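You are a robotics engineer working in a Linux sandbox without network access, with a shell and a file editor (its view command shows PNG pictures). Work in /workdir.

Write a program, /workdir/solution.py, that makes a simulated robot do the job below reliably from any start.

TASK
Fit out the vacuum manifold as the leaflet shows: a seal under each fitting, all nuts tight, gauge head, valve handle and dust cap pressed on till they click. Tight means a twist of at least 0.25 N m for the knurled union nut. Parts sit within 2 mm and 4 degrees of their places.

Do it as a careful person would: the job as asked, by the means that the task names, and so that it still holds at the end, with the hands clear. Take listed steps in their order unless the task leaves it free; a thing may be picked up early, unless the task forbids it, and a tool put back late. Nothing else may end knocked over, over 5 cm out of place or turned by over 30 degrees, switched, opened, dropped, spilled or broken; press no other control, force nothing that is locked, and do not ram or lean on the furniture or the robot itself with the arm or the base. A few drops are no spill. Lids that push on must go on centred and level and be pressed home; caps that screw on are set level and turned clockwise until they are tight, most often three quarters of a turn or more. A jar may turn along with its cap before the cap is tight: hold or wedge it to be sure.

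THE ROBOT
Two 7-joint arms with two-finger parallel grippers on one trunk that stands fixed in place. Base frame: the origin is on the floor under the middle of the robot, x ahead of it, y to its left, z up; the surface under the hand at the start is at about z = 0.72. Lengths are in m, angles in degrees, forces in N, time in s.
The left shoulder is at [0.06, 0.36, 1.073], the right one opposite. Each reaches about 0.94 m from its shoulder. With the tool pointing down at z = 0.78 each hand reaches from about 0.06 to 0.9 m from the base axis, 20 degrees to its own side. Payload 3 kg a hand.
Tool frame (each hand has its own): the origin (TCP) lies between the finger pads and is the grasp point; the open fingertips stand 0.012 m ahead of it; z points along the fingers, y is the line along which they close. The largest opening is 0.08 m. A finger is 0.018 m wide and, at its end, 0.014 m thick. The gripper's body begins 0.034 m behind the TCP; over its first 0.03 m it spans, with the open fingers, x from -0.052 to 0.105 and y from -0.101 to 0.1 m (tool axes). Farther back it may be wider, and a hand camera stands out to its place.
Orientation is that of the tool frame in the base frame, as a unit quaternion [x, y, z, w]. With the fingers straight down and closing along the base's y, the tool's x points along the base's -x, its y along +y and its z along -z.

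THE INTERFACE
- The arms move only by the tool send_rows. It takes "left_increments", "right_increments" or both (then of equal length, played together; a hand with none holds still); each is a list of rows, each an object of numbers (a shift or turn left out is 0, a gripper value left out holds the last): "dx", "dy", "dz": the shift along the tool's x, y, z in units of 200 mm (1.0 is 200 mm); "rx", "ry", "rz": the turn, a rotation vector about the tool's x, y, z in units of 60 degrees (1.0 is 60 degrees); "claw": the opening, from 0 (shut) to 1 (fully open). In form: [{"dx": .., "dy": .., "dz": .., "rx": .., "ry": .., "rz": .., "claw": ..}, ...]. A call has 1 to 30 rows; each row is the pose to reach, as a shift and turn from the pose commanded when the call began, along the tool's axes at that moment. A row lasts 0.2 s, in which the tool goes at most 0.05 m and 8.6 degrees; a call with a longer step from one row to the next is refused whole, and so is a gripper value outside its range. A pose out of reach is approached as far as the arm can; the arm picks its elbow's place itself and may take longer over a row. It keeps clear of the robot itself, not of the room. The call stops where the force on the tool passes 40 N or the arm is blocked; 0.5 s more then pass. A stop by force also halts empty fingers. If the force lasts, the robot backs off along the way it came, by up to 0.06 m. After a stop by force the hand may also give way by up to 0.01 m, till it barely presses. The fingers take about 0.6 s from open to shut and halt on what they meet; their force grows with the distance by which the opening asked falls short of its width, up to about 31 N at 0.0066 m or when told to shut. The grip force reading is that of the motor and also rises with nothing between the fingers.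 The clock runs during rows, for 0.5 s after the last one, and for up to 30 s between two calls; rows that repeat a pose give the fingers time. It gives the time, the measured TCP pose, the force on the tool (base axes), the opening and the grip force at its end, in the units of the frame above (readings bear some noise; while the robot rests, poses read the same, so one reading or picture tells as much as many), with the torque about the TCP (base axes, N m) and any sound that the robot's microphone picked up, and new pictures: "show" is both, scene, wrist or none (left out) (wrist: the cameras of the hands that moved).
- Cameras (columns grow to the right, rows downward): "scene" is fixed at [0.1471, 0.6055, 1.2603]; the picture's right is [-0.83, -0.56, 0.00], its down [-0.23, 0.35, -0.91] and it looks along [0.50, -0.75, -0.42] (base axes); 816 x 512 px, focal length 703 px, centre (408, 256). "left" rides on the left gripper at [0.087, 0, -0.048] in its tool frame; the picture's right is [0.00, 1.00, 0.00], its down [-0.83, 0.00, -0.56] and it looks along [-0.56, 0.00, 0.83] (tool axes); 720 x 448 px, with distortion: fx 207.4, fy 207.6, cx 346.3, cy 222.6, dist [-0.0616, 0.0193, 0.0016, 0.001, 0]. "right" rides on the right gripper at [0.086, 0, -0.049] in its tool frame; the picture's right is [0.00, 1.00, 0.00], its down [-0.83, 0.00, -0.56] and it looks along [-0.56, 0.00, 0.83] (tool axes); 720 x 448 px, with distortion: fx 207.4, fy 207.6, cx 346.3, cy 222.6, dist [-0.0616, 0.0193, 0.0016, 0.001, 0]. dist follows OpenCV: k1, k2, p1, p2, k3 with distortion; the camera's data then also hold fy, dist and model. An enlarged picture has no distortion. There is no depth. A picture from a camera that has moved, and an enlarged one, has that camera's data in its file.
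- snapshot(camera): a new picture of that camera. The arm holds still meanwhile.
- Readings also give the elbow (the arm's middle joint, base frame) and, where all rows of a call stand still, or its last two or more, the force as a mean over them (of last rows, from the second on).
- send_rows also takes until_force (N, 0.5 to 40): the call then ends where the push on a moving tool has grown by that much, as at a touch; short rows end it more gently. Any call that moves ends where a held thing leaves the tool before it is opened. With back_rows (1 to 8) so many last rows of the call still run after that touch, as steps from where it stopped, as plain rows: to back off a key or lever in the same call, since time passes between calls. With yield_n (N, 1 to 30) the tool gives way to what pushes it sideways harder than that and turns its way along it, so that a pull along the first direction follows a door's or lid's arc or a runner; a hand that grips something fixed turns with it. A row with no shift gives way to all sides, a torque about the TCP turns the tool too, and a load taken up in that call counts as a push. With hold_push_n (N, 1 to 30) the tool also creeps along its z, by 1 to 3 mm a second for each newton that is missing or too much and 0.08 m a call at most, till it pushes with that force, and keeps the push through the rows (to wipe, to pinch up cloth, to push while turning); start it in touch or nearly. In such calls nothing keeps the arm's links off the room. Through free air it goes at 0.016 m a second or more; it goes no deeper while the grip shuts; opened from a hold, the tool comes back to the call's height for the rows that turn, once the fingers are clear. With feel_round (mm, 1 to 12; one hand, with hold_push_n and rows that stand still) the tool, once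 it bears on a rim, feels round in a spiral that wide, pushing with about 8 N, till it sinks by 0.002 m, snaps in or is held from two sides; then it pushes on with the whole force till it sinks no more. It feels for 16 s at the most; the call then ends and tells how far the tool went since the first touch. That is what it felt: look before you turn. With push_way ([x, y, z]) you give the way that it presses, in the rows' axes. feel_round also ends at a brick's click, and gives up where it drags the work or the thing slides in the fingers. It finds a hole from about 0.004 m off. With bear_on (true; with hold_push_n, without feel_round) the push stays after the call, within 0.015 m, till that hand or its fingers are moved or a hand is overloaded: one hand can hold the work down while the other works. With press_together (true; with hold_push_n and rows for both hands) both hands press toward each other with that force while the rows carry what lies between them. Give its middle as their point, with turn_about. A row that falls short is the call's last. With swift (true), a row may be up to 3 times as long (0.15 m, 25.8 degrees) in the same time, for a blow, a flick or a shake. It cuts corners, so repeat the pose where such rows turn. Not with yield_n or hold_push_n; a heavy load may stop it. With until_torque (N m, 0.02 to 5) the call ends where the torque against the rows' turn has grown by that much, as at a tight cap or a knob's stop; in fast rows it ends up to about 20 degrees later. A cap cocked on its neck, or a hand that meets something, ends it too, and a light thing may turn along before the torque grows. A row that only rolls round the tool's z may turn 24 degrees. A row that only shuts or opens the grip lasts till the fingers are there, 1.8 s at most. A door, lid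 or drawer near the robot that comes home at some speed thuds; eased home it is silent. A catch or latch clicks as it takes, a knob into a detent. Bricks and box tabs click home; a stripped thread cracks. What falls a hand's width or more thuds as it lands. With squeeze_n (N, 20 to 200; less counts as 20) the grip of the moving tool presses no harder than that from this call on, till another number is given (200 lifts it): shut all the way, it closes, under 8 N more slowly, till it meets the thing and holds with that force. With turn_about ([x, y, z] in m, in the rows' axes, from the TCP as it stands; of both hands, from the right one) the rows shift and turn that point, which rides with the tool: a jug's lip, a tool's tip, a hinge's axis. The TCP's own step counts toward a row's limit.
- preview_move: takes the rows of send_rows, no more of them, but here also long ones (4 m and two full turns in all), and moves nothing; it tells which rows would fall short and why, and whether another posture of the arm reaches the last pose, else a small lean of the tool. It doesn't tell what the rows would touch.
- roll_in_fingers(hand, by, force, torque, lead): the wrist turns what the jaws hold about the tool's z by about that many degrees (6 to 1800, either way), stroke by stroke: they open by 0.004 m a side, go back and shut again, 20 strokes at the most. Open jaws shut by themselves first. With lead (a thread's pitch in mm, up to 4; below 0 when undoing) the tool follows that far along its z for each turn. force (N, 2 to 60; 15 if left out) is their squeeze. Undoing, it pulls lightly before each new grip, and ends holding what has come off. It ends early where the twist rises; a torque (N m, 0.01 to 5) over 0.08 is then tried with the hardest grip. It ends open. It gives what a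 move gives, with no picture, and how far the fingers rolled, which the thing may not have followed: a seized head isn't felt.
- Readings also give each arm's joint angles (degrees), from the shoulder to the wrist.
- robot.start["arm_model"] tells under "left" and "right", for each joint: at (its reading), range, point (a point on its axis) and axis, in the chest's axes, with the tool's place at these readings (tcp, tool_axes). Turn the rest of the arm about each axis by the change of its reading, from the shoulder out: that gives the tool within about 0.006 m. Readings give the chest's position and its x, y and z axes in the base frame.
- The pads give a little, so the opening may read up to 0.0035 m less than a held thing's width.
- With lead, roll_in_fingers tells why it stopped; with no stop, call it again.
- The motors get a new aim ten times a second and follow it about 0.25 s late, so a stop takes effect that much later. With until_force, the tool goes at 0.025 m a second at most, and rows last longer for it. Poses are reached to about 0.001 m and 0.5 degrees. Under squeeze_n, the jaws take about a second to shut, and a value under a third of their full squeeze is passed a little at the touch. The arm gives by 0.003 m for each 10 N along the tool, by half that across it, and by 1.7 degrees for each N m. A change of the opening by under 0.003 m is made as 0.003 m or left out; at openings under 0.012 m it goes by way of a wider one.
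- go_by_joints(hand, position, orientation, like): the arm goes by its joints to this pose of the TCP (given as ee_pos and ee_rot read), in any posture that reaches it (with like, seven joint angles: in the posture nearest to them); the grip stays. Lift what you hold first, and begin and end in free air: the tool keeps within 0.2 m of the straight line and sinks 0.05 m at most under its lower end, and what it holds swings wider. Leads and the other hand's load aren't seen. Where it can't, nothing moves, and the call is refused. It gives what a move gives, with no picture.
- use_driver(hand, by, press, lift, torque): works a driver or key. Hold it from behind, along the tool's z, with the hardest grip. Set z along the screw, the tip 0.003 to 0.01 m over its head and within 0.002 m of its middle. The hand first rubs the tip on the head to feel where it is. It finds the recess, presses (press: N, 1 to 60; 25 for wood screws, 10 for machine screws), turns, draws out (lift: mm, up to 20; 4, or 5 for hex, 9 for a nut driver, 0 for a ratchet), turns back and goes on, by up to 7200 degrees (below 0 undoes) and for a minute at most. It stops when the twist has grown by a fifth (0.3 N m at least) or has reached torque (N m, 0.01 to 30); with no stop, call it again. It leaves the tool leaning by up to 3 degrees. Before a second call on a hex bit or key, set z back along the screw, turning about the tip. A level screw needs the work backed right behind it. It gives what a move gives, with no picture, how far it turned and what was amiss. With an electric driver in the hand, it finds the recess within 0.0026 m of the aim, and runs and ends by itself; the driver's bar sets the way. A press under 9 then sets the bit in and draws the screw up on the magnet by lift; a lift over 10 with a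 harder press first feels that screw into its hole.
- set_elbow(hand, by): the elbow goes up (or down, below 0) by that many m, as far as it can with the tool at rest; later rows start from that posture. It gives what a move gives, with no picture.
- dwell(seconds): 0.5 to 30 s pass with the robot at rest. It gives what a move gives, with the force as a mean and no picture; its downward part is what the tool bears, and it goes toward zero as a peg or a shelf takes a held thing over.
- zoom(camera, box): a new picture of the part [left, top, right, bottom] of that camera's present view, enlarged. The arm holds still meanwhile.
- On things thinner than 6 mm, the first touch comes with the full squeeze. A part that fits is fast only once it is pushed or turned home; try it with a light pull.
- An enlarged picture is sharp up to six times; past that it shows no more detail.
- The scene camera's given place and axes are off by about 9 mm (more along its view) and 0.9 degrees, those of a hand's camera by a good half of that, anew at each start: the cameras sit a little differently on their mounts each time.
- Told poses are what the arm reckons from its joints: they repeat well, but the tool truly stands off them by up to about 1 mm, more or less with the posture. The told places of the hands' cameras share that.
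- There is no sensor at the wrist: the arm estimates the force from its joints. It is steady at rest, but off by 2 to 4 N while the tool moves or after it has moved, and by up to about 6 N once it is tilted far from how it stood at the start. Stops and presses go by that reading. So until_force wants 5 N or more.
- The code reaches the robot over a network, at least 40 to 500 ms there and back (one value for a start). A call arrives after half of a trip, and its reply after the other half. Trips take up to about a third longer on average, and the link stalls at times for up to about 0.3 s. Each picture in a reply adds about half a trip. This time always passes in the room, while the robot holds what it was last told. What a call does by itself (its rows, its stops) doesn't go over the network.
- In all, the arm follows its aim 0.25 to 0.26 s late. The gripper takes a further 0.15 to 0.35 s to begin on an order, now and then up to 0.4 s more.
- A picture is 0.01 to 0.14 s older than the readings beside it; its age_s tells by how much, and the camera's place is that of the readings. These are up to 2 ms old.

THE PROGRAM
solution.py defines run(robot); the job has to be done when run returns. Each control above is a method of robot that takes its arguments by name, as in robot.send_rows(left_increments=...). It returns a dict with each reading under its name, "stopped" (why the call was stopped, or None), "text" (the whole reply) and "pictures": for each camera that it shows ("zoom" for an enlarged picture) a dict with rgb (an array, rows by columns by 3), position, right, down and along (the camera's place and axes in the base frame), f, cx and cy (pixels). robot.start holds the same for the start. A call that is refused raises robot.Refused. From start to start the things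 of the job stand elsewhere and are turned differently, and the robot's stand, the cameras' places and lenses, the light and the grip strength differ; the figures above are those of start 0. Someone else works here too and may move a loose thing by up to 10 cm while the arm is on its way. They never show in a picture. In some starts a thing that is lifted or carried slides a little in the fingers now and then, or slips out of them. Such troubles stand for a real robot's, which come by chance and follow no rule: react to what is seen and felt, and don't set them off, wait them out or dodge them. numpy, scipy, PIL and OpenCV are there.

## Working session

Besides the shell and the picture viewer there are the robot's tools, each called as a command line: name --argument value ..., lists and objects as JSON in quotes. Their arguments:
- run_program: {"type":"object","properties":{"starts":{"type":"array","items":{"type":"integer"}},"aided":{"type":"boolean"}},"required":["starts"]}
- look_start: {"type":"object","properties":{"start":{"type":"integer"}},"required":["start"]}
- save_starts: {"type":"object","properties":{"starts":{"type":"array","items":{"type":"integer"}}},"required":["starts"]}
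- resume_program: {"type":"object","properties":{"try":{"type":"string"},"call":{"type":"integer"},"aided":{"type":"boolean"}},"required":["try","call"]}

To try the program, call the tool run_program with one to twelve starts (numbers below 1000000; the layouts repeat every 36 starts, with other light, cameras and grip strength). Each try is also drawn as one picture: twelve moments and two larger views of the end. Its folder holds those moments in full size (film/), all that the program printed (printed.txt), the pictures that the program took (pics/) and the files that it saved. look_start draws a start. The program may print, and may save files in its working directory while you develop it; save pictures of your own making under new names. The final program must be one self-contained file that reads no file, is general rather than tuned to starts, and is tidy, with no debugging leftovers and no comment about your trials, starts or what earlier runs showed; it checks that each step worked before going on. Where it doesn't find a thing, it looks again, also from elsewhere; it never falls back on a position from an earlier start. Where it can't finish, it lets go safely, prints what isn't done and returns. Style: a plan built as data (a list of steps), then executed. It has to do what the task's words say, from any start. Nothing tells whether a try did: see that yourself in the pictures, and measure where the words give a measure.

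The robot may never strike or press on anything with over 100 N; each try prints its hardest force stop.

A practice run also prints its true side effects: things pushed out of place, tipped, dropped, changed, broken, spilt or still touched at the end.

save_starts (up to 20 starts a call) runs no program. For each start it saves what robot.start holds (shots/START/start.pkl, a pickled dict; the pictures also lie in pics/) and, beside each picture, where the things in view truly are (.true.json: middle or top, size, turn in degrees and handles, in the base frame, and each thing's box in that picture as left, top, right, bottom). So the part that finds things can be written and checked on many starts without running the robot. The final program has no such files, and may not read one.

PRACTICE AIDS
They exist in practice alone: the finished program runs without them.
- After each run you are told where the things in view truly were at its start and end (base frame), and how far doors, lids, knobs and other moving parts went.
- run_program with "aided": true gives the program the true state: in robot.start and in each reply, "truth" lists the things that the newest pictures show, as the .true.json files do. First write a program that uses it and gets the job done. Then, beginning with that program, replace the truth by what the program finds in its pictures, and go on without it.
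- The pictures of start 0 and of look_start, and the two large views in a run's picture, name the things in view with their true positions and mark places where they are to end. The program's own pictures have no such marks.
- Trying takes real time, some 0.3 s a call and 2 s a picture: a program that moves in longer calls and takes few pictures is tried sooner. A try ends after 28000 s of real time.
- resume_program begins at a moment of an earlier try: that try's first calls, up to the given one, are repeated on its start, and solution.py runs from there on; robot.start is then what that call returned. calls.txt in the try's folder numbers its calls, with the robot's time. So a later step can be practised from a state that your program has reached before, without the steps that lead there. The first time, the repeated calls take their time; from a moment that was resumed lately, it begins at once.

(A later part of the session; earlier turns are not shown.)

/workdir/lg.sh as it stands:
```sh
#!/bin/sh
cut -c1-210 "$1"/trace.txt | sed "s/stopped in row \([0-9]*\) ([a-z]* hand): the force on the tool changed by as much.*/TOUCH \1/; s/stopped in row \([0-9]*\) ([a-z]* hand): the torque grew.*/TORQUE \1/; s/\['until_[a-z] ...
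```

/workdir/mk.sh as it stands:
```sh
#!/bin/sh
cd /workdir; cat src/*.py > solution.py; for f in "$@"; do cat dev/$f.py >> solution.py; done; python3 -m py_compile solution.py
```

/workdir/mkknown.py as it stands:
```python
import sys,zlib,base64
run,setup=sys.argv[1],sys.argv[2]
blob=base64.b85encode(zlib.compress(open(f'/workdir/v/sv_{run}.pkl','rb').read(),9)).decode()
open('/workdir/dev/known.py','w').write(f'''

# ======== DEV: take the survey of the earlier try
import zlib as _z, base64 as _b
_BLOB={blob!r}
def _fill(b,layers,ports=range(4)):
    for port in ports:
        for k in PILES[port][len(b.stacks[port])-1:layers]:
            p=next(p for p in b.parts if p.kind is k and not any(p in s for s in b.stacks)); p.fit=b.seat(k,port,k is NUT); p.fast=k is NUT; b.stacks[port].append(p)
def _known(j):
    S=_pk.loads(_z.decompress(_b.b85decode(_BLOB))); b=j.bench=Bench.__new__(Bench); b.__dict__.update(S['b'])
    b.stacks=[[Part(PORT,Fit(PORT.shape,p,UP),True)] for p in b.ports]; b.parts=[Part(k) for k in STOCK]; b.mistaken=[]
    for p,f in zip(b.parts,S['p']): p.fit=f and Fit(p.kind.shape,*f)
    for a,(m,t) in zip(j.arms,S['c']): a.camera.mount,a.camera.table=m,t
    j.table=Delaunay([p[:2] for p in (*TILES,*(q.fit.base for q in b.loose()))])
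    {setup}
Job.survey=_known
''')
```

View /workdir/runs/039_start117/film.png

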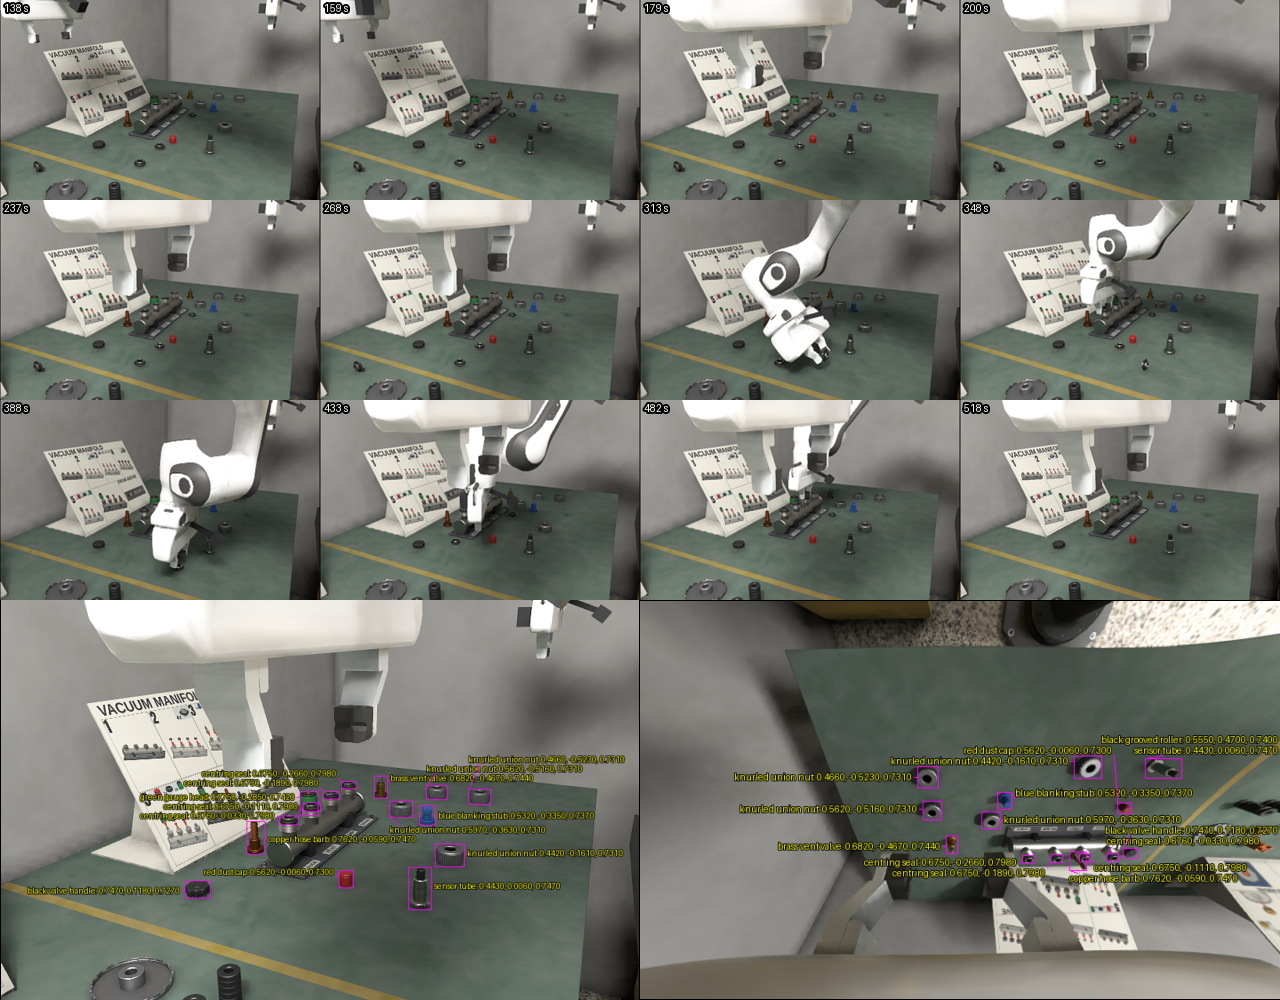

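```bash
cd /workdir && python3 mkknown.py 036_start119 "_fill(b,3); _fill(b,4,[0]); j.right.opening=0.048; j.confirm(j.right,0,HEAD.proud)" && ./mk.sh trace known resume
```

```text
(no output)
```

resume_program --try "036_start119" --call 691 --aided true

```text
start 119: the program ran to its end; ended at 1315 s after 68 calls; force stops 0; side effects: none; picture: runs/040_start119/film.png
truly, at the start (base frame, m): centring seal middle [0.859, 0.034, 0.726], turned 93.0 degrees; sensor tube middle [0.632, -0.013, 0.747], turned -133.0 degrees; centring seal middle [0.492, -0.093, 0.726], turned 163.0 degrees; brass vent valve middle [0.694, -0.504, 0.744], turned -87.0 degrees; centring seal middle [0.767, 0.137, 0.726], turned -63.0 degrees; copper hose barb middle [0.476, 0.143, 0.747], turned 85.0 degrees; blue blanking stub middle [0.555, -0.334, 0.737], turned -31.0 degrees; knurled union nut middle [0.483, -0.262, 0.731], turned 127.0 degrees; knurled union nut middle [0.425, -0.413, 0.731], turned 111.0 degrees; knurled union nut middle [0.826, -0.509, 0.731], turned -26.0 degrees; knurled union nut middle [0.532, -0.446, 0.731], turned 126.0 degrees; green gauge head middle [0.666, -0.592, 0.742], turned 56.0 degrees; black valve handle middle [0.746, -0.025, 0.727], turned -87.0 degrees; red dust cap middle [0.368, -0.028, 0.73], turned -166.0 degrees
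truly, at the end (base frame, m): sensor tube middle [0.676, -0.133, 0.827], turned 118.0 degrees; brass vent valve middle [0.676, -0.211, 0.824], turned -83.0 degrees; copper hose barb middle [0.676, -0.289, 0.827], turned -80.0 degrees; blue blanking stub middle [0.675, -0.366, 0.817], turned -31.0 degrees; knurled union nut middle [0.675, -0.133, 0.799], turned -149.0 degrees; knurled union nut middle [0.675, -0.211, 0.799], turned -90.0 degrees; knurled union nut middle [0.675, -0.367, 0.799], turned 124.0 degrees; knurled union nut middle [0.675, -0.289, 0.799], turned -131.0 degrees; green gauge head middle [0.676, -0.133, 0.862], turned 55.0 degrees; black valve handle middle [0.676, -0.211, 0.844], turned -67.0 degrees; red dust cap middle [0.676, -0.289, 0.848], turned 25.0 degrees; black grooved roller middle [0.555, 0.37, 0.74], turned -90.0 degrees; white grooved roller middle [0.555, 0.632, 0.745], turned -90.0 degrees; black grooved roller middle [0.555, 0.314, 0.74], turned -90.0 degrees; white grooved roller middle [0.555, 0.688, 0.745], turned -90.0 degrees; black grooved roller middle [0.555, 0.258, 0.74], turned -90.0 degrees
1315 The manifold is fitted out.
```

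```bash
cd /workdir; ./lg.sh runs/040_start119 | cut -c1-190 | head -14
```

```text
 0.0 STEP find the manifold and the parts call 0
 0.0 confirm #1 0.69 sh 1.00 [1.8 0.3 3.4] tilt 2.1 err [0.9 0.5 0.1] tilt 2
 0.0 STEP clear the way call 1
 0.0 STEP press home the gauge head on port GAUGE call 1
1221.0 send r n28 z 896.5 yaw -1 e [1. -1. 24.9] f [-0.1 -0.5 3.9] tz 0.07 w 0.0 TOUCH 23
1222.5 STEP set the valve handle on port VENT call 6
1225.0 recheck #2 []
1225.0 carry valve handle [745.9 -23.8 720. ] ax [0. 0. 1.] r y0 l0 c0.0 > r y20 l-0 c0.0 held [0. 0. 10.] call 9
1228.7 inspect #3 ['0.37', '0.24', '0.38'] (([746.1, -23.7, 720.4]), 0) err [0.1 1.3 0.9] tilt 0
1232.6 send r n1 z 738.0 yaw 0 e [0.7 -0.4 0.1] f [-1.4 1.2 0.3] tz 0.16 w 34.0 
1241.3 load #4 0.44 sh 0.93 moved [-0.9 0.5 0.1] turn -0.4 err [0.5 0.5 -0.5] tilt 0
1241.3 pile #5 0.36 sh 0.97 [0.6 -1. 0. ] seat z 856.2
1247.7 send r n7 z 855.6 yaw 20 e [0.2 -0.2 3.4] f [-0.5 1. 7.5] tz 0.06 w 34.0 
1249.1 send r n1 z 855.7 yaw 20 e [-0. -0.3 3.5] f [-0.8 0.3 0.6] tz 0.09 w 45.1 
```

```bash
cd /workdir && ./mk.sh && cp -r src src_041 && md5sum solution.py && wc -l solution.py && diff -r src_035 src; awk 'length>140' solution.py; grep -nE "open\(|pickle|truth|import os" solution.py
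```

```text
754b58bb9e5b37c5aa5de60555f17245  solution.py
1845 solution.py
diff -r src_035/b_shape.py src/b_shape.py
109c109,110
<     lying: float = 90    # degrees that its axis leans when it lies on its side; 0 if it always falls flat
---
>     lying: float = 90    # degrees that its axis leans when it lies on its side
>     flips: bool = True   # whether it can stand the wrong way up
111a113
>     proud: float = 0     # mm over its seat at which it may stick till it is pressed
120,121c122,123
<     def resting_axes(self):
<         """Upright, upside down if its ends are alike in width, and on its side in many directions."""
---
>     def fallen_axes(self):
>         """Upside down, and on its side in many directions."""
123,124c125
<         sideways = np.sin(lean) * bearing(np.arange(0, 360, 15.0)) + np.cos(lean) * UP
<         return [UP, *[-UP] * (self.lying == 90), *sideways] if lean else [UP]
---
>         return [*[-UP] * self.flips, *(np.sin(lean) * bearing(np.arange(0, 360, 15.0)) + np.cos(lean) * UP)]
133c134
<     (10.05, 8, RIM), (10.05, 11, RIM), (9.25, 12, RIM), (8.4, 12), (7.95, 11.5, RIM)]), seat=-4, width=30, holds=(6,), lying=0)
---
>     (10.05, 8, RIM), (10.05, 11, RIM), (9.25, 12, RIM), (8.4, 12), (7.95, 11.5, RIM)]), seat=-4, width=30, holds=(6,), flips=False)
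136c137
<     seat=4, holds=(27, 21, 33, 36), lying=100.4)
---
>     seat=4, holds=(27, 21, 33, 36), lying=100.4, flips=False)
139c140
<     seat=4, tint=(0.25, -0.4), holds=(23, 19, 27), lying=103.7)
---
>     seat=4, tint=(0.25, -0.4), holds=(23, 19, 27), lying=103.7, flips=False)
143c144
<     seat=4, tint=(0.5, -0.21), holds=(19, 17), lying=101.5)
---
>     seat=4, tint=(0.5, -0.21), holds=(19, 17), lying=101.5, flips=False)
146c147
<     seat=4, tint=(-0.25, 0.45), holds=(24, 20, 29), lying=103)
---
>     seat=4, tint=(-0.25, 0.45), holds=(24, 20, 29), lying=103, flips=False)
154c155
<     seat=49.3, tint=(-0.19, -0.16), width=38, holds=(26, 20, 34), sinks=5.5)
---
>     seat=49.3, tint=(-0.19, -0.16), width=38, holds=(26, 20, 34), sinks=5.5, proud=2.5)
diff -r src_035/d_bench.py src/d_bench.py
301,302c301,304
<     for kind in dict.fromkeys(part.kind for part in bench.missing()):
<         found = scan(spots, kind.shape, [UP] if upright else kind.resting_axes(), 80, known)
---
>     for kind, fallen in itertools.product(dict.fromkeys(part.kind for part in bench.missing()), [False] if upright else [False, True]):
>         found = scan(spots, kind.shape, kind.fallen_axes() if fallen else [UP], 80, known)
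>         if fallen and kind is SEAL:  # the labels on the plate look like a seal on its rim
>             found = [(fit, bare) for fit, bare in found if bench.fixed[known.cells(fit.centre)] < TABLE + MM]
diff -r src_035/g_job.py src/g_job.py
112a113
>         identify(self.bench, views, plainly=True, among_strangers=True)
146c147
<         if part.kind.lying == 90:
---
>         if part.kind.flips:
168c169
<     def confirm(self, arm, port):
---
>     def confirm(self, arm, port, proud=0):
184c185
<         if apart(fit.centre, seat.centre) > 4 * MM or high > 2.5 * MM or angle_between(fit.axis, UP) > 4:
---
>         if apart(fit.centre, seat.centre) > 4 * MM or high > (2.5 + proud) * MM or angle_between(fit.axis, UP) > 4:
348c349
<         self.confirm(arm, port)
---
>         self.confirm(arm, port, part.kind.proud)
484c485
<             held = Fit(kind.shape, np.array([9 * np.sign(lean), 0, 12]) * MM - (kind.shape.height + 3 * MM) * axis, axis)
---
>             held = Fit(kind.shape, np.array([9 * np.sign(lean), 0, 12]) * MM - (kind.shape.height + (3 + kind.proud) * MM) * axis, axis)
```

run_program --starts '[129,130,131,132,133,134,135,136,137,138,139,140]'

```text
start 129: the program ran to its end; ended at 1322 s after 768 calls; force stops 1, the hardest at 40 N; side effects: none; picture: runs/041_start129/film.png
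truly, at the start (base frame, m): centring seal middle [0.693, 0.102, 0.726], turned 70.0 degrees; sensor tube middle [0.526, -0.158, 0.747], turned -16.0 degrees; centring seal middle [0.581, 0.073, 0.726], turned 140.0 degrees; brass vent valve middle [0.483, -0.262, 0.744], turned -175.0 degrees; centring seal middle [0.757, 0.056, 0.726], turned -153.0 degrees; copper hose barb middle [0.779, 0.121, 0.747], turned -155.0 degrees; centring seal middle [0.895, 0.117, 0.726], turned -63.0 degrees; blue blanking stub middle [0.524, -0.338, 0.737], turned -174.0 degrees; knurled union nut middle [0.417, -0.117, 0.731], turned 19.0 degrees; knurled union nut middle [0.759, -0.426, 0.731], turned 56.0 degrees; knurled union nut middle [0.55, -0.276, 0.731], turned -1.0 degrees; knurled union nut middle [0.428, -0.426, 0.731], turned 75.0 degrees; green gauge head middle [0.597, -0.2, 0.742], turned -44.0 degrees; black valve handle middle [0.539, 0.229, 0.727], turned 146.0 degrees; red dust cap middle [0.552, -0.029, 0.73], turned -94.0 degrees; black grooved roller middle [0.555, 0.302, 0.74], turned -90.0 degrees
truly, at the end (base frame, m): centring seal middle [0.675, -0.033, 0.798], turned -45.0 degrees; sensor tube middle [0.674, -0.033, 0.827], turned -179.0 degrees; centring seal middle [0.675, -0.111, 0.798], turned 138.0 degrees; brass vent valve middle [0.676, -0.111, 0.824], turned -179.0 degrees; centring seal middle [0.675, -0.189, 0.798], turned 29.0 degrees; copper hose barb middle [0.675, -0.189, 0.827], turned 131.0 degrees; centring seal middle [0.675, -0.266, 0.798], turned -83.0 degrees; blue blanking stub middle [0.675, -0.266, 0.817], turned -174.0 degrees; knurled union nut middle [0.675, -0.033, 0.799], turned 145.0 degrees; knurled union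 nut middle [0.675, -0.267, 0.799], turned 124.0 degrees; knurled union nut middle [0.675, -0.111, 0.799], turned 165.0 degrees; knurled union nut middle [0.675, -0.189, 0.799], turned -152.0 degrees; green gauge head middle [0.674, -0.033, 0.862], turned -44.0 degrees; black valve handle middle [0.676, -0.111, 0.844], turned -64.0 degrees; red dust cap middle [0.675, -0.189, 0.848], turned -95.0 degrees; black grooved roller middle [0.555, 0.47, 0.74], turned -90.0 degrees
Trying to set the union nut on port SPARE: the union nut slipped out of the right hand.
The manifold is fitted out.

start 130: the program ran to its end; ended at 1017 s after 624 calls; force stops 1, the hardest at 40 N; side effects: none; picture: runs/041_start130/film.png
truly, at the start (base frame, m): centring seal middle [0.802, 0.169, 0.726], turned 83.0 degrees; sensor tube middle [0.473, -0.248, 0.747], turned -63.0 degrees; centring seal middle [0.614, -0.291, 0.727], turned 47.0 degrees; brass vent valve middle [0.768, -0.424, 0.744], turned -76.0 degrees; centring seal middle [0.465, -0.049, 0.726], turned 121.0 degrees; copper hose barb middle [0.683, 0.133, 0.747], turned -34.0 degrees; centring seal middle [0.443, -0.336, 0.726], turned 155.0 degrees; blue blanking stub middle [0.539, -0.209, 0.737], turned 58.0 degrees; knurled union nut middle [0.536, 0.059, 0.731], turned -36.0 degrees; knurled union nut middle [0.544, -0.279, 0.731], turned 126.0 degrees; knurled union nut middle [0.451, -0.131, 0.731], turned -23.0 degrees; knurled union nut middle [0.55, -0.404, 0.731], turned 165.0 degrees; green gauge head middle [0.696, -0.391, 0.742], turned 180.0 degrees; black valve handle middle [0.552, -0.119, 0.727], turned -117.0 degrees; red dust cap middle [0.715, 0.069, 0.73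], turned 6.0 degrees; black grooved roller middle [0.555, 0.302, 0.74], turned -90.0 degrees
truly, at the end (base frame, m): centring seal middle [0.675, -0.032, 0.798], turned -127.0 degrees; sensor tube middle [0.676, -0.032, 0.827], turned -54.0 degrees; centring seal middle [0.675, -0.188, 0.798], turned 5.0 degrees; brass vent valve middle [0.675, -0.111, 0.824], turned -91.0 degrees; centring seal middle [0.675, -0.111, 0.798], turned 115.0 degrees; copper hose barb middle [0.676, -0.188, 0.827], turned -96.0 degrees; centring seal middle [0.676, -0.267, 0.798], turned 145.0 degrees; blue blanking stub middle [0.676, -0.267, 0.817], turned 58.0 degrees; knurled union nut middle [0.675, -0.033, 0.799], turned 84.0 degrees; knurled union nut middle [0.675, -0.189, 0.799], turned -112.0 degrees; knurled union nut middle [0.675, -0.111, 0.799], turned 126.0 degrees; knurled union nut middle [0.675, -0.267, 0.799], turned 4.0 degrees; green gauge head middle [0.676, -0.032, 0.862], turned -160.0 degrees; black valve handle middle [0.675, -0.111, 0.844], turned -76.0 degrees; red dust cap middle [0.676, -0.188, 0.848], turned -14.0 degrees; black grooved roller middle [0.555, 0.47, 0.74], turned -90.0 degrees
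The manifold is fitted out.

start 131: the program ran to its end; ended at 1141 s after 672 calls; force stops 0; side effects: none; picture: runs/041_start131/film.png
truly, at the start (base frame, m): centring seal middle [0.363, -0.104, 0.726], turned 166.0 degrees; sensor tube middle [0.587, -0.125, 0.747], turned -96.0 degrees; centring seal middle [0.493, -0.252, 0.726], turned 179.0 degrees; brass vent valve middle [0.529, -0.306, 0.744], turned -86.0 degrees; centring seal middle [0.525, -0.184, 0.726], turned 43.0 degrees; copper hose barb middle [0.733, -0.157, 0.747], turned 174.0 degrees; centring seal middle [0.833, 0.052, 0.726], turned 57.0 degrees; blue blanking stub middle [0.709, -0.595, 0.737], turned 156.0 degrees; knurled union nut middle [0.512, -0.372, 0.731], turned 106.0 degrees; knurled union nut middle [0.534, -0.522, 0.731], turned -21.0 degrees; knurled union nut middle [0.878, -0.507, 0.731], turned 21.0 degrees; knurled union nut middle [0.67, -0.67, 0.731], turned 146.0 degrees; green gauge head middle [0.42, -0.461, 0.742], turned 78.0 degrees; black valve handle middle [0.56, 0.078, 0.727], turned 48.0 degrees; red dust cap middle [0.654, -0.053, 0.73], turned 71.0 degrees; black grooved roller middle [0.555, 0.202, 0.74], turned -90.0 degrees
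truly, at the end (base frame, m): centring seal middle [0.675, -0.211, 0.798], turned -4.0 degrees; sensor tube middle [0.675, -0.133, 0.827], turned -26.0 degrees; centring seal middle [0.675, -0.367, 0.798], turned 179.0 degrees; brass vent valve middle [0.676, -0.211, 0.824], turned -89.0 degrees; centring seal middle [0.676, -0.289, 0.798], turned 71.0 degrees; copper hose barb middle [0.676, -0.289, 0.827], turned -73.0 degrees; centring seal middle [0.675, -0.133, 0.798], turned -36.0 degrees; blue blanking stub middle [0.676, -0.366, 0.817], turned 156.0 degrees; knurled union nut middle [0.675, -0.133, 0.799], turned -103.0 degrees; knurled union nut middle [0.675, -0.289, 0.799], turned 97.0 degrees; knurled union nut middle [0.675, -0.211, 0.799], turned -154.0 degrees; knurled union nut middle [0.675, -0.367, 0.799], turned -19.0 degrees; green gauge head middle [0.675, -0.133, 0.862], turned -12.0 degrees; black valve handle middle [0.676, -0.211, 0.844], turned 57.0 degrees; red dust cap middle [0.676, -0.289, 0.848], turned 1.0 degrees; black grooved roller middle [0.555, 0.37, 0.74], turned -90.0 degrees
The manifold is fitted out.

start 132: the program ran to its end; ended at 1176 s after 674 calls; force stops 0; side effects: none; picture: runs/041_start132/film.png
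truly, at the start (base frame, m): centring seal middle [0.668, 0.094, 0.726], turned -136.0 degrees; sensor tube middle [0.855, -0.218, 0.747], turned 80.0 degrees; centring seal middle [0.643, -0.192, 0.726], turned 132.0 degrees; brass vent valve middle [0.826, -0.461, 0.744], turned -79.0 degrees; centring seal middle [0.692, -0.131, 0.726], turned 176.0 degrees; copper hose barb middle [0.841, 0.027, 0.747], turned -73.0 degrees; centring seal middle [0.674, -0.013, 0.726], turned -66.0 degrees; blue blanking stub middle [0.702, -0.425, 0.737], turned -55.0 degrees; knurled union nut middle [0.599, -0.427, 0.731], turned -148.0 degrees; knurled union nut middle [0.527, -0.501, 0.731], turned 83.0 degrees; knurled union nut middle [0.835, -0.561, 0.731], turned 125.0 degrees; knurled union nut middle [0.661, -0.295, 0.731], turned 31.0 degrees; green gauge head middle [0.666, -0.627, 0.742], turned -112.0 degrees; black valve handle middle [0.546, -0.194, 0.727], turned -95.0 degrees; red dust cap middle [0.578, 0.09, 0.73], turned -81.0 degrees; black grooved roller middle [0.655, 0.202, 0.74], turned -90.0 degrees
truly, at the end (base frame, m): centring seal middle [0.776, -0.133, 0.798], turned 62.0 degrees; sensor tube middle [0.776, -0.133, 0.827], turned 125.0 degrees; centring seal middle [0.776, -0.367, 0.798], turned 133.0 degrees; brass vent valve middle [0.776, -0.211, 0.824], turned -81.0 degrees; centring seal middle [0.775, -0.288, 0.798], turned 168.0 degrees; copper hose barb middle [0.776, -0.288, 0.827], turned 75.0 degrees; centring seal middle [0.776, -0.211, 0.798], turned -72.0 degrees; blue blanking stub middle [0.776, -0.367, 0.817], turned -55.0 degrees; knurled union nut middle [0.775, -0.211, 0.799], turned 40.0 degrees; knurled union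 nut middle [0.775, -0.289, 0.799], turned -145.0 degrees; knurled union nut middle [0.775, -0.367, 0.799], turned -150.0 degrees; knurled union nut middle [0.775, -0.133, 0.799], turned 150.0 degrees; green gauge head middle [0.776, -0.133, 0.862], turned -112.0 degrees; black valve handle middle [0.776, -0.211, 0.844], turned -55.0 degrees; red dust cap middle [0.776, -0.288, 0.848], turned -91.0 degrees; black grooved roller middle [0.655, 0.37, 0.74], turned -90.0 degrees
The manifold is fitted out.

start 133: the program ran to its end; ended at 1164 s after 619 calls; force stops 0; side effects: none; picture: runs/041_start133/film.png
truly, at the start (base frame, m): centring seal middle [0.55, -0.155, 0.726], turned -44.0 degrees; sensor tube middle [0.539, -0.05, 0.747], turned -135.0 degrees; centring seal middle [0.689, 0.101, 0.726], turned 107.0 degrees; brass vent valve middle [0.562, -0.257, 0.744], turned -78.0 degrees; centring seal middle [0.808, 0.169, 0.726], turned -75.0 degrees; copper hose barb middle [0.697, 0.191, 0.747], turned 81.0 degrees; centring seal middle [0.81, 0.232, 0.726], turned 30.0 degrees; blue blanking stub middle [0.516, -0.416, 0.737], turned 2.0 degrees; knurled union nut middle [0.399, -0.223, 0.731], turned 51.0 degrees; knurled union nut middle [0.484, 0.055, 0.731], turned 169.0 degrees; knurled union nut middle [0.517, -0.512, 0.731], turned 163.0 degrees; knurled union nut middle [0.69, -0.418, 0.731], turned 48.0 degrees; green gauge head middle [0.579, -0.323, 0.742], turned -21.0 degrees; black valve handle middle [0.628, 0.149, 0.727], turned 128.0 degrees; red dust cap middle [0.584, 0.04, 0.73], turned -58.0 degrees; black grooved roller middle [0.555, 0.302, 0.74], turned -90.0 degrees
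truly, at the end (base frame, m): centring seal middle [0.675, -0.267, 0.798], turned -73.0 degrees; sensor tube middle [0.676, -0.033, 0.827], turned -108.0 degrees; centring seal middle [0.675, -0.189, 0.798], turned -121.0 degrees; brass vent valve middle [0.676, -0.112, 0.824], turned -100.0 degrees; centring seal middle [0.675, -0.111, 0.798], turned -95.0 degrees; copper hose barb middle [0.676, -0.189, 0.827], turned -93.0 degrees; centring seal middle [0.675, -0.033, 0.798], turned -123.0 degrees; blue blanking stub middle [0.675, -0.267, 0.817], turned 1.0 degrees; knurled union nut middle [0.675, -0.111, 0.799], turned -175.0 degrees; knurled union nut middle [0.675, -0.033, 0.799], turned -75.0 degrees; knurled union nut middle [0.675, -0.267, 0.799], turned 5.0 degrees; knurled union nut middle [0.675, -0.189, 0.799], turned -153.0 degrees; green gauge head middle [0.676, -0.033, 0.862], turned -22.0 degrees; black valve handle middle [0.676, -0.112, 0.844], turned 89.0 degrees; red dust cap middle [0.676, -0.189, 0.849], turned -57.0 degrees; black grooved roller middle [0.555, 0.47, 0.74], turned -90.0 degrees
The manifold is fitted out.

start 134: the program ran to its end; ended at 1207 s after 707 calls; force stops 0; side effects: none; picture: runs/041_start134/film.png
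truly, at the start (base frame, m): centring seal middle [0.497, -0.141, 0.726], turned -144.0 degrees; sensor tube middle [0.571, 0.045, 0.747], turned -90.0 degrees; centring seal middle [0.754, 0.026, 0.726], turned -175.0 degrees; brass vent valve middle [0.615, -0.096, 0.744], turned -148.0 degrees; centring seal middle [0.598, 0.147, 0.726], turned 9.0 degrees; copper hose barb middle [0.706, 0.213, 0.747], turned -9.0 degrees; centring seal middle [0.633, -0.272, 0.726], turned 164.0 degrees; blue blanking stub middle [0.553, -0.234, 0.737], turned -100.0 degrees; knurled union nut middle [0.426, -0.395, 0.731], turned -123.0 degrees; knurled union nut middle [0.711, -0.407, 0.731], turned 30.0 degrees; knurled union nut middle [0.558, -0.321, 0.731], turned -67.0 degrees; knurled union nut middle [0.789, -0.47, 0.731], turned 18.0 degrees; green gauge head middle [0.697, -0.486, 0.742], turned -104.0 degrees; black valve handle middle [0.735, 0.086, 0.727], turned -45.0 degrees; red dust cap middle [0.639, 0.012, 0.73], turned 160.0 degrees
truly, at the end (base frame, m): centring seal middle [0.726, -0.111, 0.798], turned -148.0 degrees; sensor tube middle [0.725, -0.033, 0.827], turned -17.0 degrees; centring seal middle [0.726, -0.267, 0.798], turned 110.0 degrees; brass vent valve middle [0.726, -0.111, 0.824], turned -158.0 degrees; centring seal middle [0.725, -0.033, 0.798], turned -90.0 degrees; copper hose barb middle [0.726, -0.189, 0.827], turned 44.0 degrees; centring seal middle [0.725, -0.189, 0.798], turned 120.0 degrees; blue blanking stub middle [0.725, -0.267, 0.817], turned -101.0 degrees; knurled union nut middle [0.725, -0.111, 0.799], turned 44.0 degrees; knurled union nut middle [0.725, -0.189, 0.799], turned 156.0 degrees; knurled union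 nut middle [0.725, -0.033, 0.799], turned 38.0 degrees; knurled union nut middle [0.725, -0.267, 0.799], turned -150.0 degrees; green gauge head middle [0.725, -0.033, 0.862], turned -103.0 degrees; black valve handle middle [0.726, -0.111, 0.844], turned -55.0 degrees; red dust cap middle [0.726, -0.189, 0.848], turned 159.0 degrees; black grooved roller middle [0.605, 0.47, 0.74], turned -90.0 degrees
The manifold is fitted out.

start 135: the program ran to its end; ended at 1015 s after 638 calls; force stops 0; side effects: none; picture: runs/041_start135/film.png
truly, at the start (base frame, m): centring seal middle [0.707, 0.04, 0.726], turned -123.0 degrees; sensor tube middle [0.819, 0.146, 0.747], turned -42.0 degrees; centring seal middle [0.485, -0.102, 0.726], turned 153.0 degrees; brass vent valve middle [0.516, -0.447, 0.744], turned 4.0 degrees; centring seal middle [0.544, 0.205, 0.726], turned 165.0 degrees; copper hose barb middle [0.58, 0.012, 0.747], turned -84.0 degrees; centring seal middle [0.507, -0.227, 0.726], turned -94.0 degrees; blue blanking stub middle [0.575, -0.263, 0.737], turned -137.0 degrees; knurled union nut middle [0.593, -0.188, 0.731], turned -143.0 degrees; knurled union nut middle [0.521, -0.02, 0.731], turned -82.0 degrees; knurled union nut middle [0.746, -0.425, 0.731], turned 166.0 degrees; knurled union nut middle [0.63, -0.443, 0.731], turned -162.0 degrees; green gauge head middle [0.653, -0.368, 0.742], turned 26.0 degrees; black valve handle middle [0.655, 0.109, 0.727], turned 100.0 degrees; red dust cap middle [0.554, -0.112, 0.73], turned -57.0 degrees; black grooved roller middle [0.555, 0.302, 0.74], turned -90.0 degrees
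truly, at the end (base frame, m): centring seal middle [0.675, -0.111, 0.798], turned -172.0 degrees; sensor tube middle [0.676, -0.033, 0.827], turned -106.0 degrees; centring seal middle [0.675, -0.189, 0.798], turned -8.0 degrees; brass vent valve middle [0.675, -0.111, 0.824], turned -7.0 degrees; centring seal middle [0.675, -0.033, 0.798], turned -95.0 degrees; copper hose barb middle [0.676, -0.189, 0.827], turned -126.0 degrees; centring seal middle [0.675, -0.266, 0.798], turned -95.0 degrees; blue blanking stub middle [0.676, -0.266, 0.817], turned -136.0 degrees; knurled union nut middle [0.675, -0.111, 0.799], turned 11.0 degrees; knurled union nut middle [0.675, -0.033, 0.799], turned 19.0 degrees; knurled union nut middle [0.675, -0.189, 0.799], turned -80.0 degrees; knurled union nut middle [0.675, -0.267, 0.799], turned -2.0 degrees; green gauge head middle [0.676, -0.033, 0.862], turned -4.0 degrees; black valve handle middle [0.675, -0.111, 0.844], turned 80.0 degrees; red dust cap middle [0.676, -0.189, 0.848], turned -57.0 degrees; black grooved roller middle [0.555, 0.47, 0.74], turned -90.0 degrees
The manifold is fitted out.

start 136: the program ran to its end; ended at 1020 s after 631 calls; force stops 0; side effects: none; picture: runs/041_start136/film.png
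truly, at the start (base frame, m): centring seal middle [0.797, 0.173, 0.726], turned 86.0 degrees; sensor tube middle [0.663, 0.115, 0.747], turned 122.0 degrees; centring seal middle [0.424, 0.1, 0.726], turned -158.0 degrees; brass vent valve middle [0.58, -0.403, 0.744], turned -161.0 degrees; centring seal middle [0.539, -0.018, 0.726], turned 119.0 degrees; copper hose barb middle [0.601, 0.082, 0.747], turned -142.0 degrees; centring seal middle [0.588, 0.179, 0.726], turned 124.0 degrees; blue blanking stub middle [0.526, -0.308, 0.737], turned -128.0 degrees; knurled union nut middle [0.47, -0.15, 0.731], turned 173.0 degrees; knurled union nut middle [0.549, -0.145, 0.731], turned 85.0 degrees; knurled union nut middle [0.702, -0.53, 0.731], turned 34.0 degrees; knurled union nut middle [0.726, -0.397, 0.731], turned 153.0 degrees; green gauge head middle [0.739, -0.313, 0.742], turned 60.0 degrees; black valve handle middle [0.521, 0.054, 0.727], turned 126.0 degrees; red dust cap middle [0.59, -0.086, 0.73], turned -92.0 degrees; black grooved roller middle [0.555, 0.302, 0.74], turned -90.0 degrees
truly, at the end (base frame, m): centring seal middle [0.675, -0.112, 0.798], turned 51.0 degrees; sensor tube middle [0.675, -0.034, 0.827], turned -112.0 degrees; centring seal middle [0.675, -0.189, 0.798], turned -11.0 degrees; brass vent valve middle [0.675, -0.112, 0.824], turned 150.0 degrees; centring seal middle [0.675, -0.267, 0.798], turned 118.0 degrees; copper hose barb middle [0.676, -0.189, 0.827], turned 155.0 degrees; centring seal middle [0.675, -0.033, 0.798], turned 67.0 degrees; blue blanking stub middle [0.676, -0.267, 0.817], turned -128.0 degrees; knurled union nut middle [0.675, -0.111, 0.799], turned -3.0 degrees; knurled union nut middle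 [0.675, -0.033, 0.799], turned -148.0 degrees; knurled union nut middle [0.675, -0.267, 0.799], turned -132.0 degrees; knurled union nut middle [0.675, -0.189, 0.799], turned -61.0 degrees; green gauge head middle [0.675, -0.034, 0.862], turned 60.0 degrees; black valve handle middle [0.675, -0.112, 0.844], turned 86.0 degrees; red dust cap middle [0.676, -0.189, 0.848], turned -94.0 degrees; black grooved roller middle [0.555, 0.47, 0.74], turned -90.0 degrees
Trying to set the vent valve on port VENT: the vent valve is not where it was.
The manifold is fitted out.

start 137: the program ran to its end; ended at 1261 s after 692 calls; force stops 0; side effects: none; picture: runs/041_start137/film.png
truly, at the start (base frame, m): centring seal middle [0.534, 0.252, 0.726], turned 150.0 degrees; sensor tube middle [0.7, 0.162, 0.747], turned -70.0 degrees; centring seal middle [0.645, 0.055, 0.726], turned -50.0 degrees; brass vent valve middle [0.491, -0.508, 0.744], turned -68.0 degrees; centring seal middle [0.481, 0.02, 0.726], turned 111.0 degrees; copper hose barb middle [0.729, 0.084, 0.747], turned -64.0 degrees; centring seal middle [0.791, 0.162, 0.726], turned -67.0 degrees; blue blanking stub middle [0.703, -0.386, 0.737], turned -124.0 degrees; knurled union nut middle [0.446, -0.133, 0.731], turned -146.0 degrees; knurled union nut middle [0.537, -0.173, 0.731], turned -139.0 degrees; knurled union nut middle [0.802, -0.449, 0.731], turned -9.0 degrees; knurled union nut middle [0.557, -0.302, 0.731], turned -53.0 degrees; green gauge head middle [0.628, -0.458, 0.742], turned 67.0 degrees; black valve handle middle [0.489, 0.125, 0.727], turned -25.0 degrees; red dust cap middle [0.575, -0.112, 0.73], turned 82.0 degrees; black grooved roller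 middle [0.555, 0.302, 0.74], turned -90.0 degrees
truly, at the end (base frame, m): centring seal middle [0.675, -0.033, 0.798], turned 34.0 degrees; sensor tube middle [0.676, -0.032, 0.827], turned 154.0 degrees; centring seal middle [0.676, -0.189, 0.798], turned -38.0 degrees; brass vent valve middle [0.675, -0.111, 0.824], turned -71.0 degrees; centring seal middle [0.675, -0.267, 0.798], turned 101.0 degrees; copper hose barb middle [0.676, -0.189, 0.827], turned 4.0 degrees; centring seal middle [0.675, -0.111, 0.798], turned -73.0 degrees; blue blanking stub middle [0.675, -0.267, 0.817], turned -103.0 degrees; knurled union nut middle [0.675, -0.033, 0.799], turned -24.0 degrees; knurled union nut middle [0.675, -0.111, 0.799], turned 19.0 degrees; knurled union nut middle [0.675, -0.267, 0.799], turned 178.0 degrees; knurled union nut middle [0.675, -0.189, 0.799], turned 42.0 degrees; green gauge head middle [0.676, -0.032, 0.862], turned 67.0 degrees; black valve handle middle [0.675, -0.111, 0.844], turned -53.0 degrees; red dust cap middle [0.676, -0.189, 0.848], turned 81.0 degrees; black grooved roller middle [0.555, 0.47, 0.74], turned -90.0 degrees
Trying to set the hose barb on port PUMP: the hose barb slipped out of the right hand.
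Trying to set the hose barb on port PUMP: the hose barb lies otherwise than it seemed.
Trying to set the valve handle on port VENT: the valve handle slipped out of the left hand.
The manifold is fitted out.

start 138: the program ran to its end; ended at 2552 s after 1156 calls; force stops 0; side effects: none; picture: runs/041_start138/film.png
truly, at the start (base frame, m): centring seal middle [0.69, -0.035, 0.726], turned -170.0 degrees; sensor tube middle [0.642, 0.038, 0.747], turned 29.0 degrees; centring seal middle [0.721, 0.223, 0.726], turned 115.0 degrees; brass vent valve middle [0.601, -0.032, 0.744], turned -169.0 degrees; centring seal middle [0.529, 0.169, 0.726], turned 166.0 degrees; copper hose barb middle [0.717, 0.133, 0.747], turned -41.0 degrees; centring seal middle [0.83, -0.331, 0.726], turned -87.0 degrees; blue blanking stub middle [0.624, -0.1, 0.737], turned -98.0 degrees; knurled union nut middle [0.483, -0.017, 0.731], turned 66.0 degrees; knurled union nut middle [0.566, -0.189, 0.731], turned -175.0 degrees; knurled union nut middle [0.701, -0.409, 0.731], turned 108.0 degrees; knurled union nut middle [0.692, -0.3, 0.731], turned -111.0 degrees; green gauge head middle [0.801, -0.417, 0.742], turned -134.0 degrees; black valve handle middle [0.798, 0.084, 0.727], turned -108.0 degrees; red dust cap middle [0.859, 0.038, 0.73], turned 108.0 degrees
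truly, at the end (base frame, m): centring seal middle [0.775, -0.189, 0.798], turned 97.0 degrees; sensor tube middle [0.775, -0.032, 0.827], turned 135.0 degrees; centring seal middle [0.775, -0.033, 0.798], turned -98.0 degrees; brass vent valve middle [0.776, -0.111, 0.824], turned 146.0 degrees; centring seal middle [0.775, -0.111, 0.798], turned 148.0 degrees; copper hose barb middle [0.776, -0.189, 0.827], turned -54.0 degrees; blue blanking stub middle [0.775, -0.267, 0.817], turned -98.0 degrees; knurled union nut middle [0.775, -0.033, 0.799], turned -153.0 degrees; knurled union nut middle [0.775, -0.111, 0.799], turned -20.0 degrees; knurled union nut middle [0.775, -0.267, 0.799], turned -51.0 degrees; knurled union nut middle [0.775, -0.189, 0.799], turned 30.0 degrees; green gauge head middle [0.775, -0.032, 0.862], turned -134.0 degrees; black valve handle middle [0.776, -0.111, 0.844], turned -17.0 degrees; red dust cap middle [0.859, 0.038, 0.73], turned 108.0 degrees; black grooved roller middle [0.655, 0.47, 0.74], turned -90.0 degrees; black grooved roller middle [0.655, 0.414, 0.74], turned -90.0 degrees
Trying to set the dust cap on port PUMP: no hand gets at the dust cap.
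Trying to set the dust cap on port PUMP: no hand gets at the dust cap.
Trying to set the dust cap on port PUMP: no hand gets at the dust cap.
Trying to set the dust cap on port PUMP: no hand gets at the dust cap.
Trying to set the dust cap on port PUMP: no hand gets at the dust cap.
Trying to set the dust cap on port PUMP: no hand gets at the dust cap.
Trying to set the dust cap on port PUMP: no hand gets at the dust cap.
Trying to set the dust cap on port PUMP: no hand gets at the dust cap.
Trying to set the dust cap on port PUMP: no hand gets at the dust cap.
Trying to set the dust cap on port PUMP: no hand gets at the dust cap.
Trying to set the dust cap on port PUMP: no hand gets at the dust cap.
Not done: set the dust cap on port PUMP; press home the dust cap on port PUMP.

start 139: the program ran to its end; ended at 1405 s after 743 calls; force stops 0; side effects: none; picture: runs/041_start139/film.png
truly, at the start (base frame, m): centring seal middle [0.684, 0.078, 0.726], turned 92.0 degrees; sensor tube middle [0.508, -0.203, 0.747], turned -53.0 degrees; centring seal middle [0.834, 0.123, 0.726], turned -70.0 degrees; brass vent valve middle [0.658, -0.354, 0.744], turned -49.0 degrees; centring seal middle [0.869, -0.115, 0.726], turned -107.0 degrees; copper hose barb middle [0.772, 0.135, 0.747], turned -2.0 degrees; centring seal middle [0.549, 0.14, 0.726], turned -112.0 degrees; blue blanking stub middle [0.584, -0.32, 0.737], turned 80.0 degrees; knurled union nut middle [0.652, 0.004, 0.731], turned 25.0 degrees; knurled union nut middle [0.623, -0.082, 0.731], turned 102.0 degrees; knurled union nut middle [0.639, -0.206, 0.731], turned 88.0 degrees; knurled union nut middle [0.663, -0.547, 0.731], turned -25.0 degrees; green gauge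 head middle [0.852, -0.249, 0.742], turned 85.0 degrees; black valve handle middle [0.811, 0.053, 0.727], turned 39.0 degrees; red dust cap middle [0.859, 0.207, 0.73], turned 1.0 degrees; black grooved roller middle [0.655, 0.302, 0.74], turned -90.0 degrees
truly, at the end (base frame, m): centring seal middle [0.775, -0.188, 0.798], turned -53.0 degrees; sensor tube middle [0.774, -0.032, 0.827], turned 78.0 degrees; centring seal middle [0.776, -0.111, 0.798], turned -72.0 degrees; brass vent valve middle [0.776, -0.111, 0.824], turned -52.0 degrees; centring seal middle [0.775, -0.267, 0.798], turned -143.0 degrees; copper hose barb middle [0.775, -0.188, 0.827], turned -36.0 degrees; centring seal middle [0.775, -0.033, 0.798], turned -164.0 degrees; blue blanking stub middle [0.775, -0.267, 0.817], turned 80.0 degrees; knurled union nut middle [0.775, -0.033, 0.799], turned 168.0 degrees; knurled union nut middle [0.775, -0.111, 0.799], turned -83.0 degrees; knurled union nut middle [0.775, -0.189, 0.799], turned -155.0 degrees; knurled union nut middle [0.775, -0.267, 0.799], turned 175.0 degrees; green gauge head middle [0.774, -0.032, 0.862], turned 95.0 degrees; black valve handle middle [0.776, -0.111, 0.844], turned 47.0 degrees; red dust cap middle [0.775, -0.188, 0.848], turned 10.0 degrees; black grooved roller middle [0.655, 0.47, 0.74], turned -90.0 degrees
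Trying to set the seal on port SPARE: the sensor tube slipped out of the right hand.
Trying to set the hose barb on port PUMP: the hose barb slipped out of the right hand.
The manifold is fitted out.

start 140: the program ran to its end; ended at 3282 s after 1344 calls; force stops 0; side effects: vm nut0 on the floor; picture: runs/041_start140/film.png
truly, at the start (base frame, m): centring seal middle [0.529, -0.119, 0.726], turned -170.0 degrees; sensor tube middle [0.483, 0.167, 0.747], turned -93.0 degrees; centring seal middle [0.712, 0.236, 0.726], turned 19.0 degrees; brass vent valve middle [0.567, -0.179, 0.744], turned -147.0 degrees; centring seal middle [0.793, 0.063, 0.726], turned 180.0 degrees; copper hose barb middle [0.426, -0.101, 0.747], turned -69.0 degrees; centring seal middle [0.652, -0.154, 0.726], turned 111.0 degrees; blue blanking stub middle [0.835, -0.367, 0.737], turned 122.0 degrees; knurled union nut middle [0.598, -0.253, 0.731], turned 95.0 degrees; knurled union nut middle [0.765, -0.382, 0.731], turned -161.0 degrees; knurled union nut middle [0.577, -0.022, 0.731], turned -59.0 degrees; knurled union nut middle [0.469, -0.214, 0.731], turned 14.0 degrees; green gauge head middle [0.688, -0.44, 0.742], turned 163.0 degrees; black valve handle middle [0.501, 0.018, 0.727], turned 114.0 degrees; red dust cap middle [0.637, 0.084, 0.73], turned -7.0 degrees; manifold leaflet middle [0.951, -0.085, 0.853], turned -86.0 degrees
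truly, at the end (base frame, m): centring seal middle [0.725, -0.188, 0.798], turned -85.0 degrees; sensor tube middle [0.725, -0.032, 0.827], turned -44.0 degrees; centring seal middle [0.725, -0.032, 0.798], turned -128.0 degrees; brass vent valve middle [0.726, -0.111, 0.824], turned -155.0 degrees; centring seal middle [0.726, -0.111, 0.798], turned 146.0 degrees; copper hose barb middle [0.726, -0.188, 0.827], turned 42.0 degrees; centring seal middle [0.726, -0.267, 0.798], turned 121.0 degrees; blue blanking stub middle [0.725, -0.267, 0.817], turned 122.0 degrees; knurled union nut middle [0.622, -0.974, 0.023], turned -106.0 degrees; knurled union nut middle [0.725, -0.189, 0.799], turned -38.0 degrees; knurled union nut middle [0.725, -0.033, 0.799], turned 108.0 degrees; knurled union nut middle [0.725, -0.111, 0.799], turned 149.0 degrees; green gauge head middle [0.688, -0.44, 0.742], turned 163.0 degrees; black valve handle middle [0.501, 0.018, 0.727], turned 114.0 degrees; red dust cap middle [0.637, 0.084, 0.73], turned -7.0 degrees; black grooved roller middle [0.605, 0.47, 0.74], turned -90.0 degrees
Trying to set the union nut on port PUMP: the union nut slipped out of the right hand.
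Trying to set the union nut on port SPARE: no union nut is to be seen.
Trying to set the union nut on port SPARE: no union nut is to be seen.
Trying to set the union nut on port SPARE: no union nut is to be seen.
Trying to set the union nut on port SPARE: the union nut is not where it was.
Trying to set the union nut on port SPARE: no union nut is to be seen.
Trying to set the union nut on port SPARE: the union nut is not where it was.
Trying to set the union nut on port SPARE: no union nut is to be seen.
Not done: set the union nut on port SPARE; tighten the union nut on port SPARE; set the gauge head on port GAUGE; press home the gauge head on port GAUGE; set the valve handle on port VENT; press home the valve handle on port VENT; set the dust cap on port PUMP; press home the dust cap on port PUMP.
```

```bash
cd /workdir && md5sum solution.py && python3 - <<'E'
import cv2,numpy as np,glob
a=cv2.imread('runs/041_start138/film.png'); b=cv2.imread('runs/041_start140/film.png')
cv2.imwrite('v/a.png',np.vstack([a[600:],b[200:400]]))
E
(python3 t38.py 041_start138 & python3 t38.py 041_start140 & wait)
```

```text
754b58bb9e5b37c5aa5de60555f17245  solution.py
041_start140 15 [ 0.7255 -0.0329  0.796 ] [array([-0.0074,  0.001 ,  0.0035,  0.5038,  0.2946,  0.29  ]), array([ 0.0022,  0.0039, -0.0066, -0.0815,  0.0593,  0.0477])]
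041_start138 15 [ 0.7759 -0.0335  0.796 ] [array([ 0.0011, -0.001 , -0.0043,  0.2826, -0.1323, -0.1682]), array([-0.0005, -0.0033,  0.0082, -0.3001,  0.158 ,  0.0997])]
```

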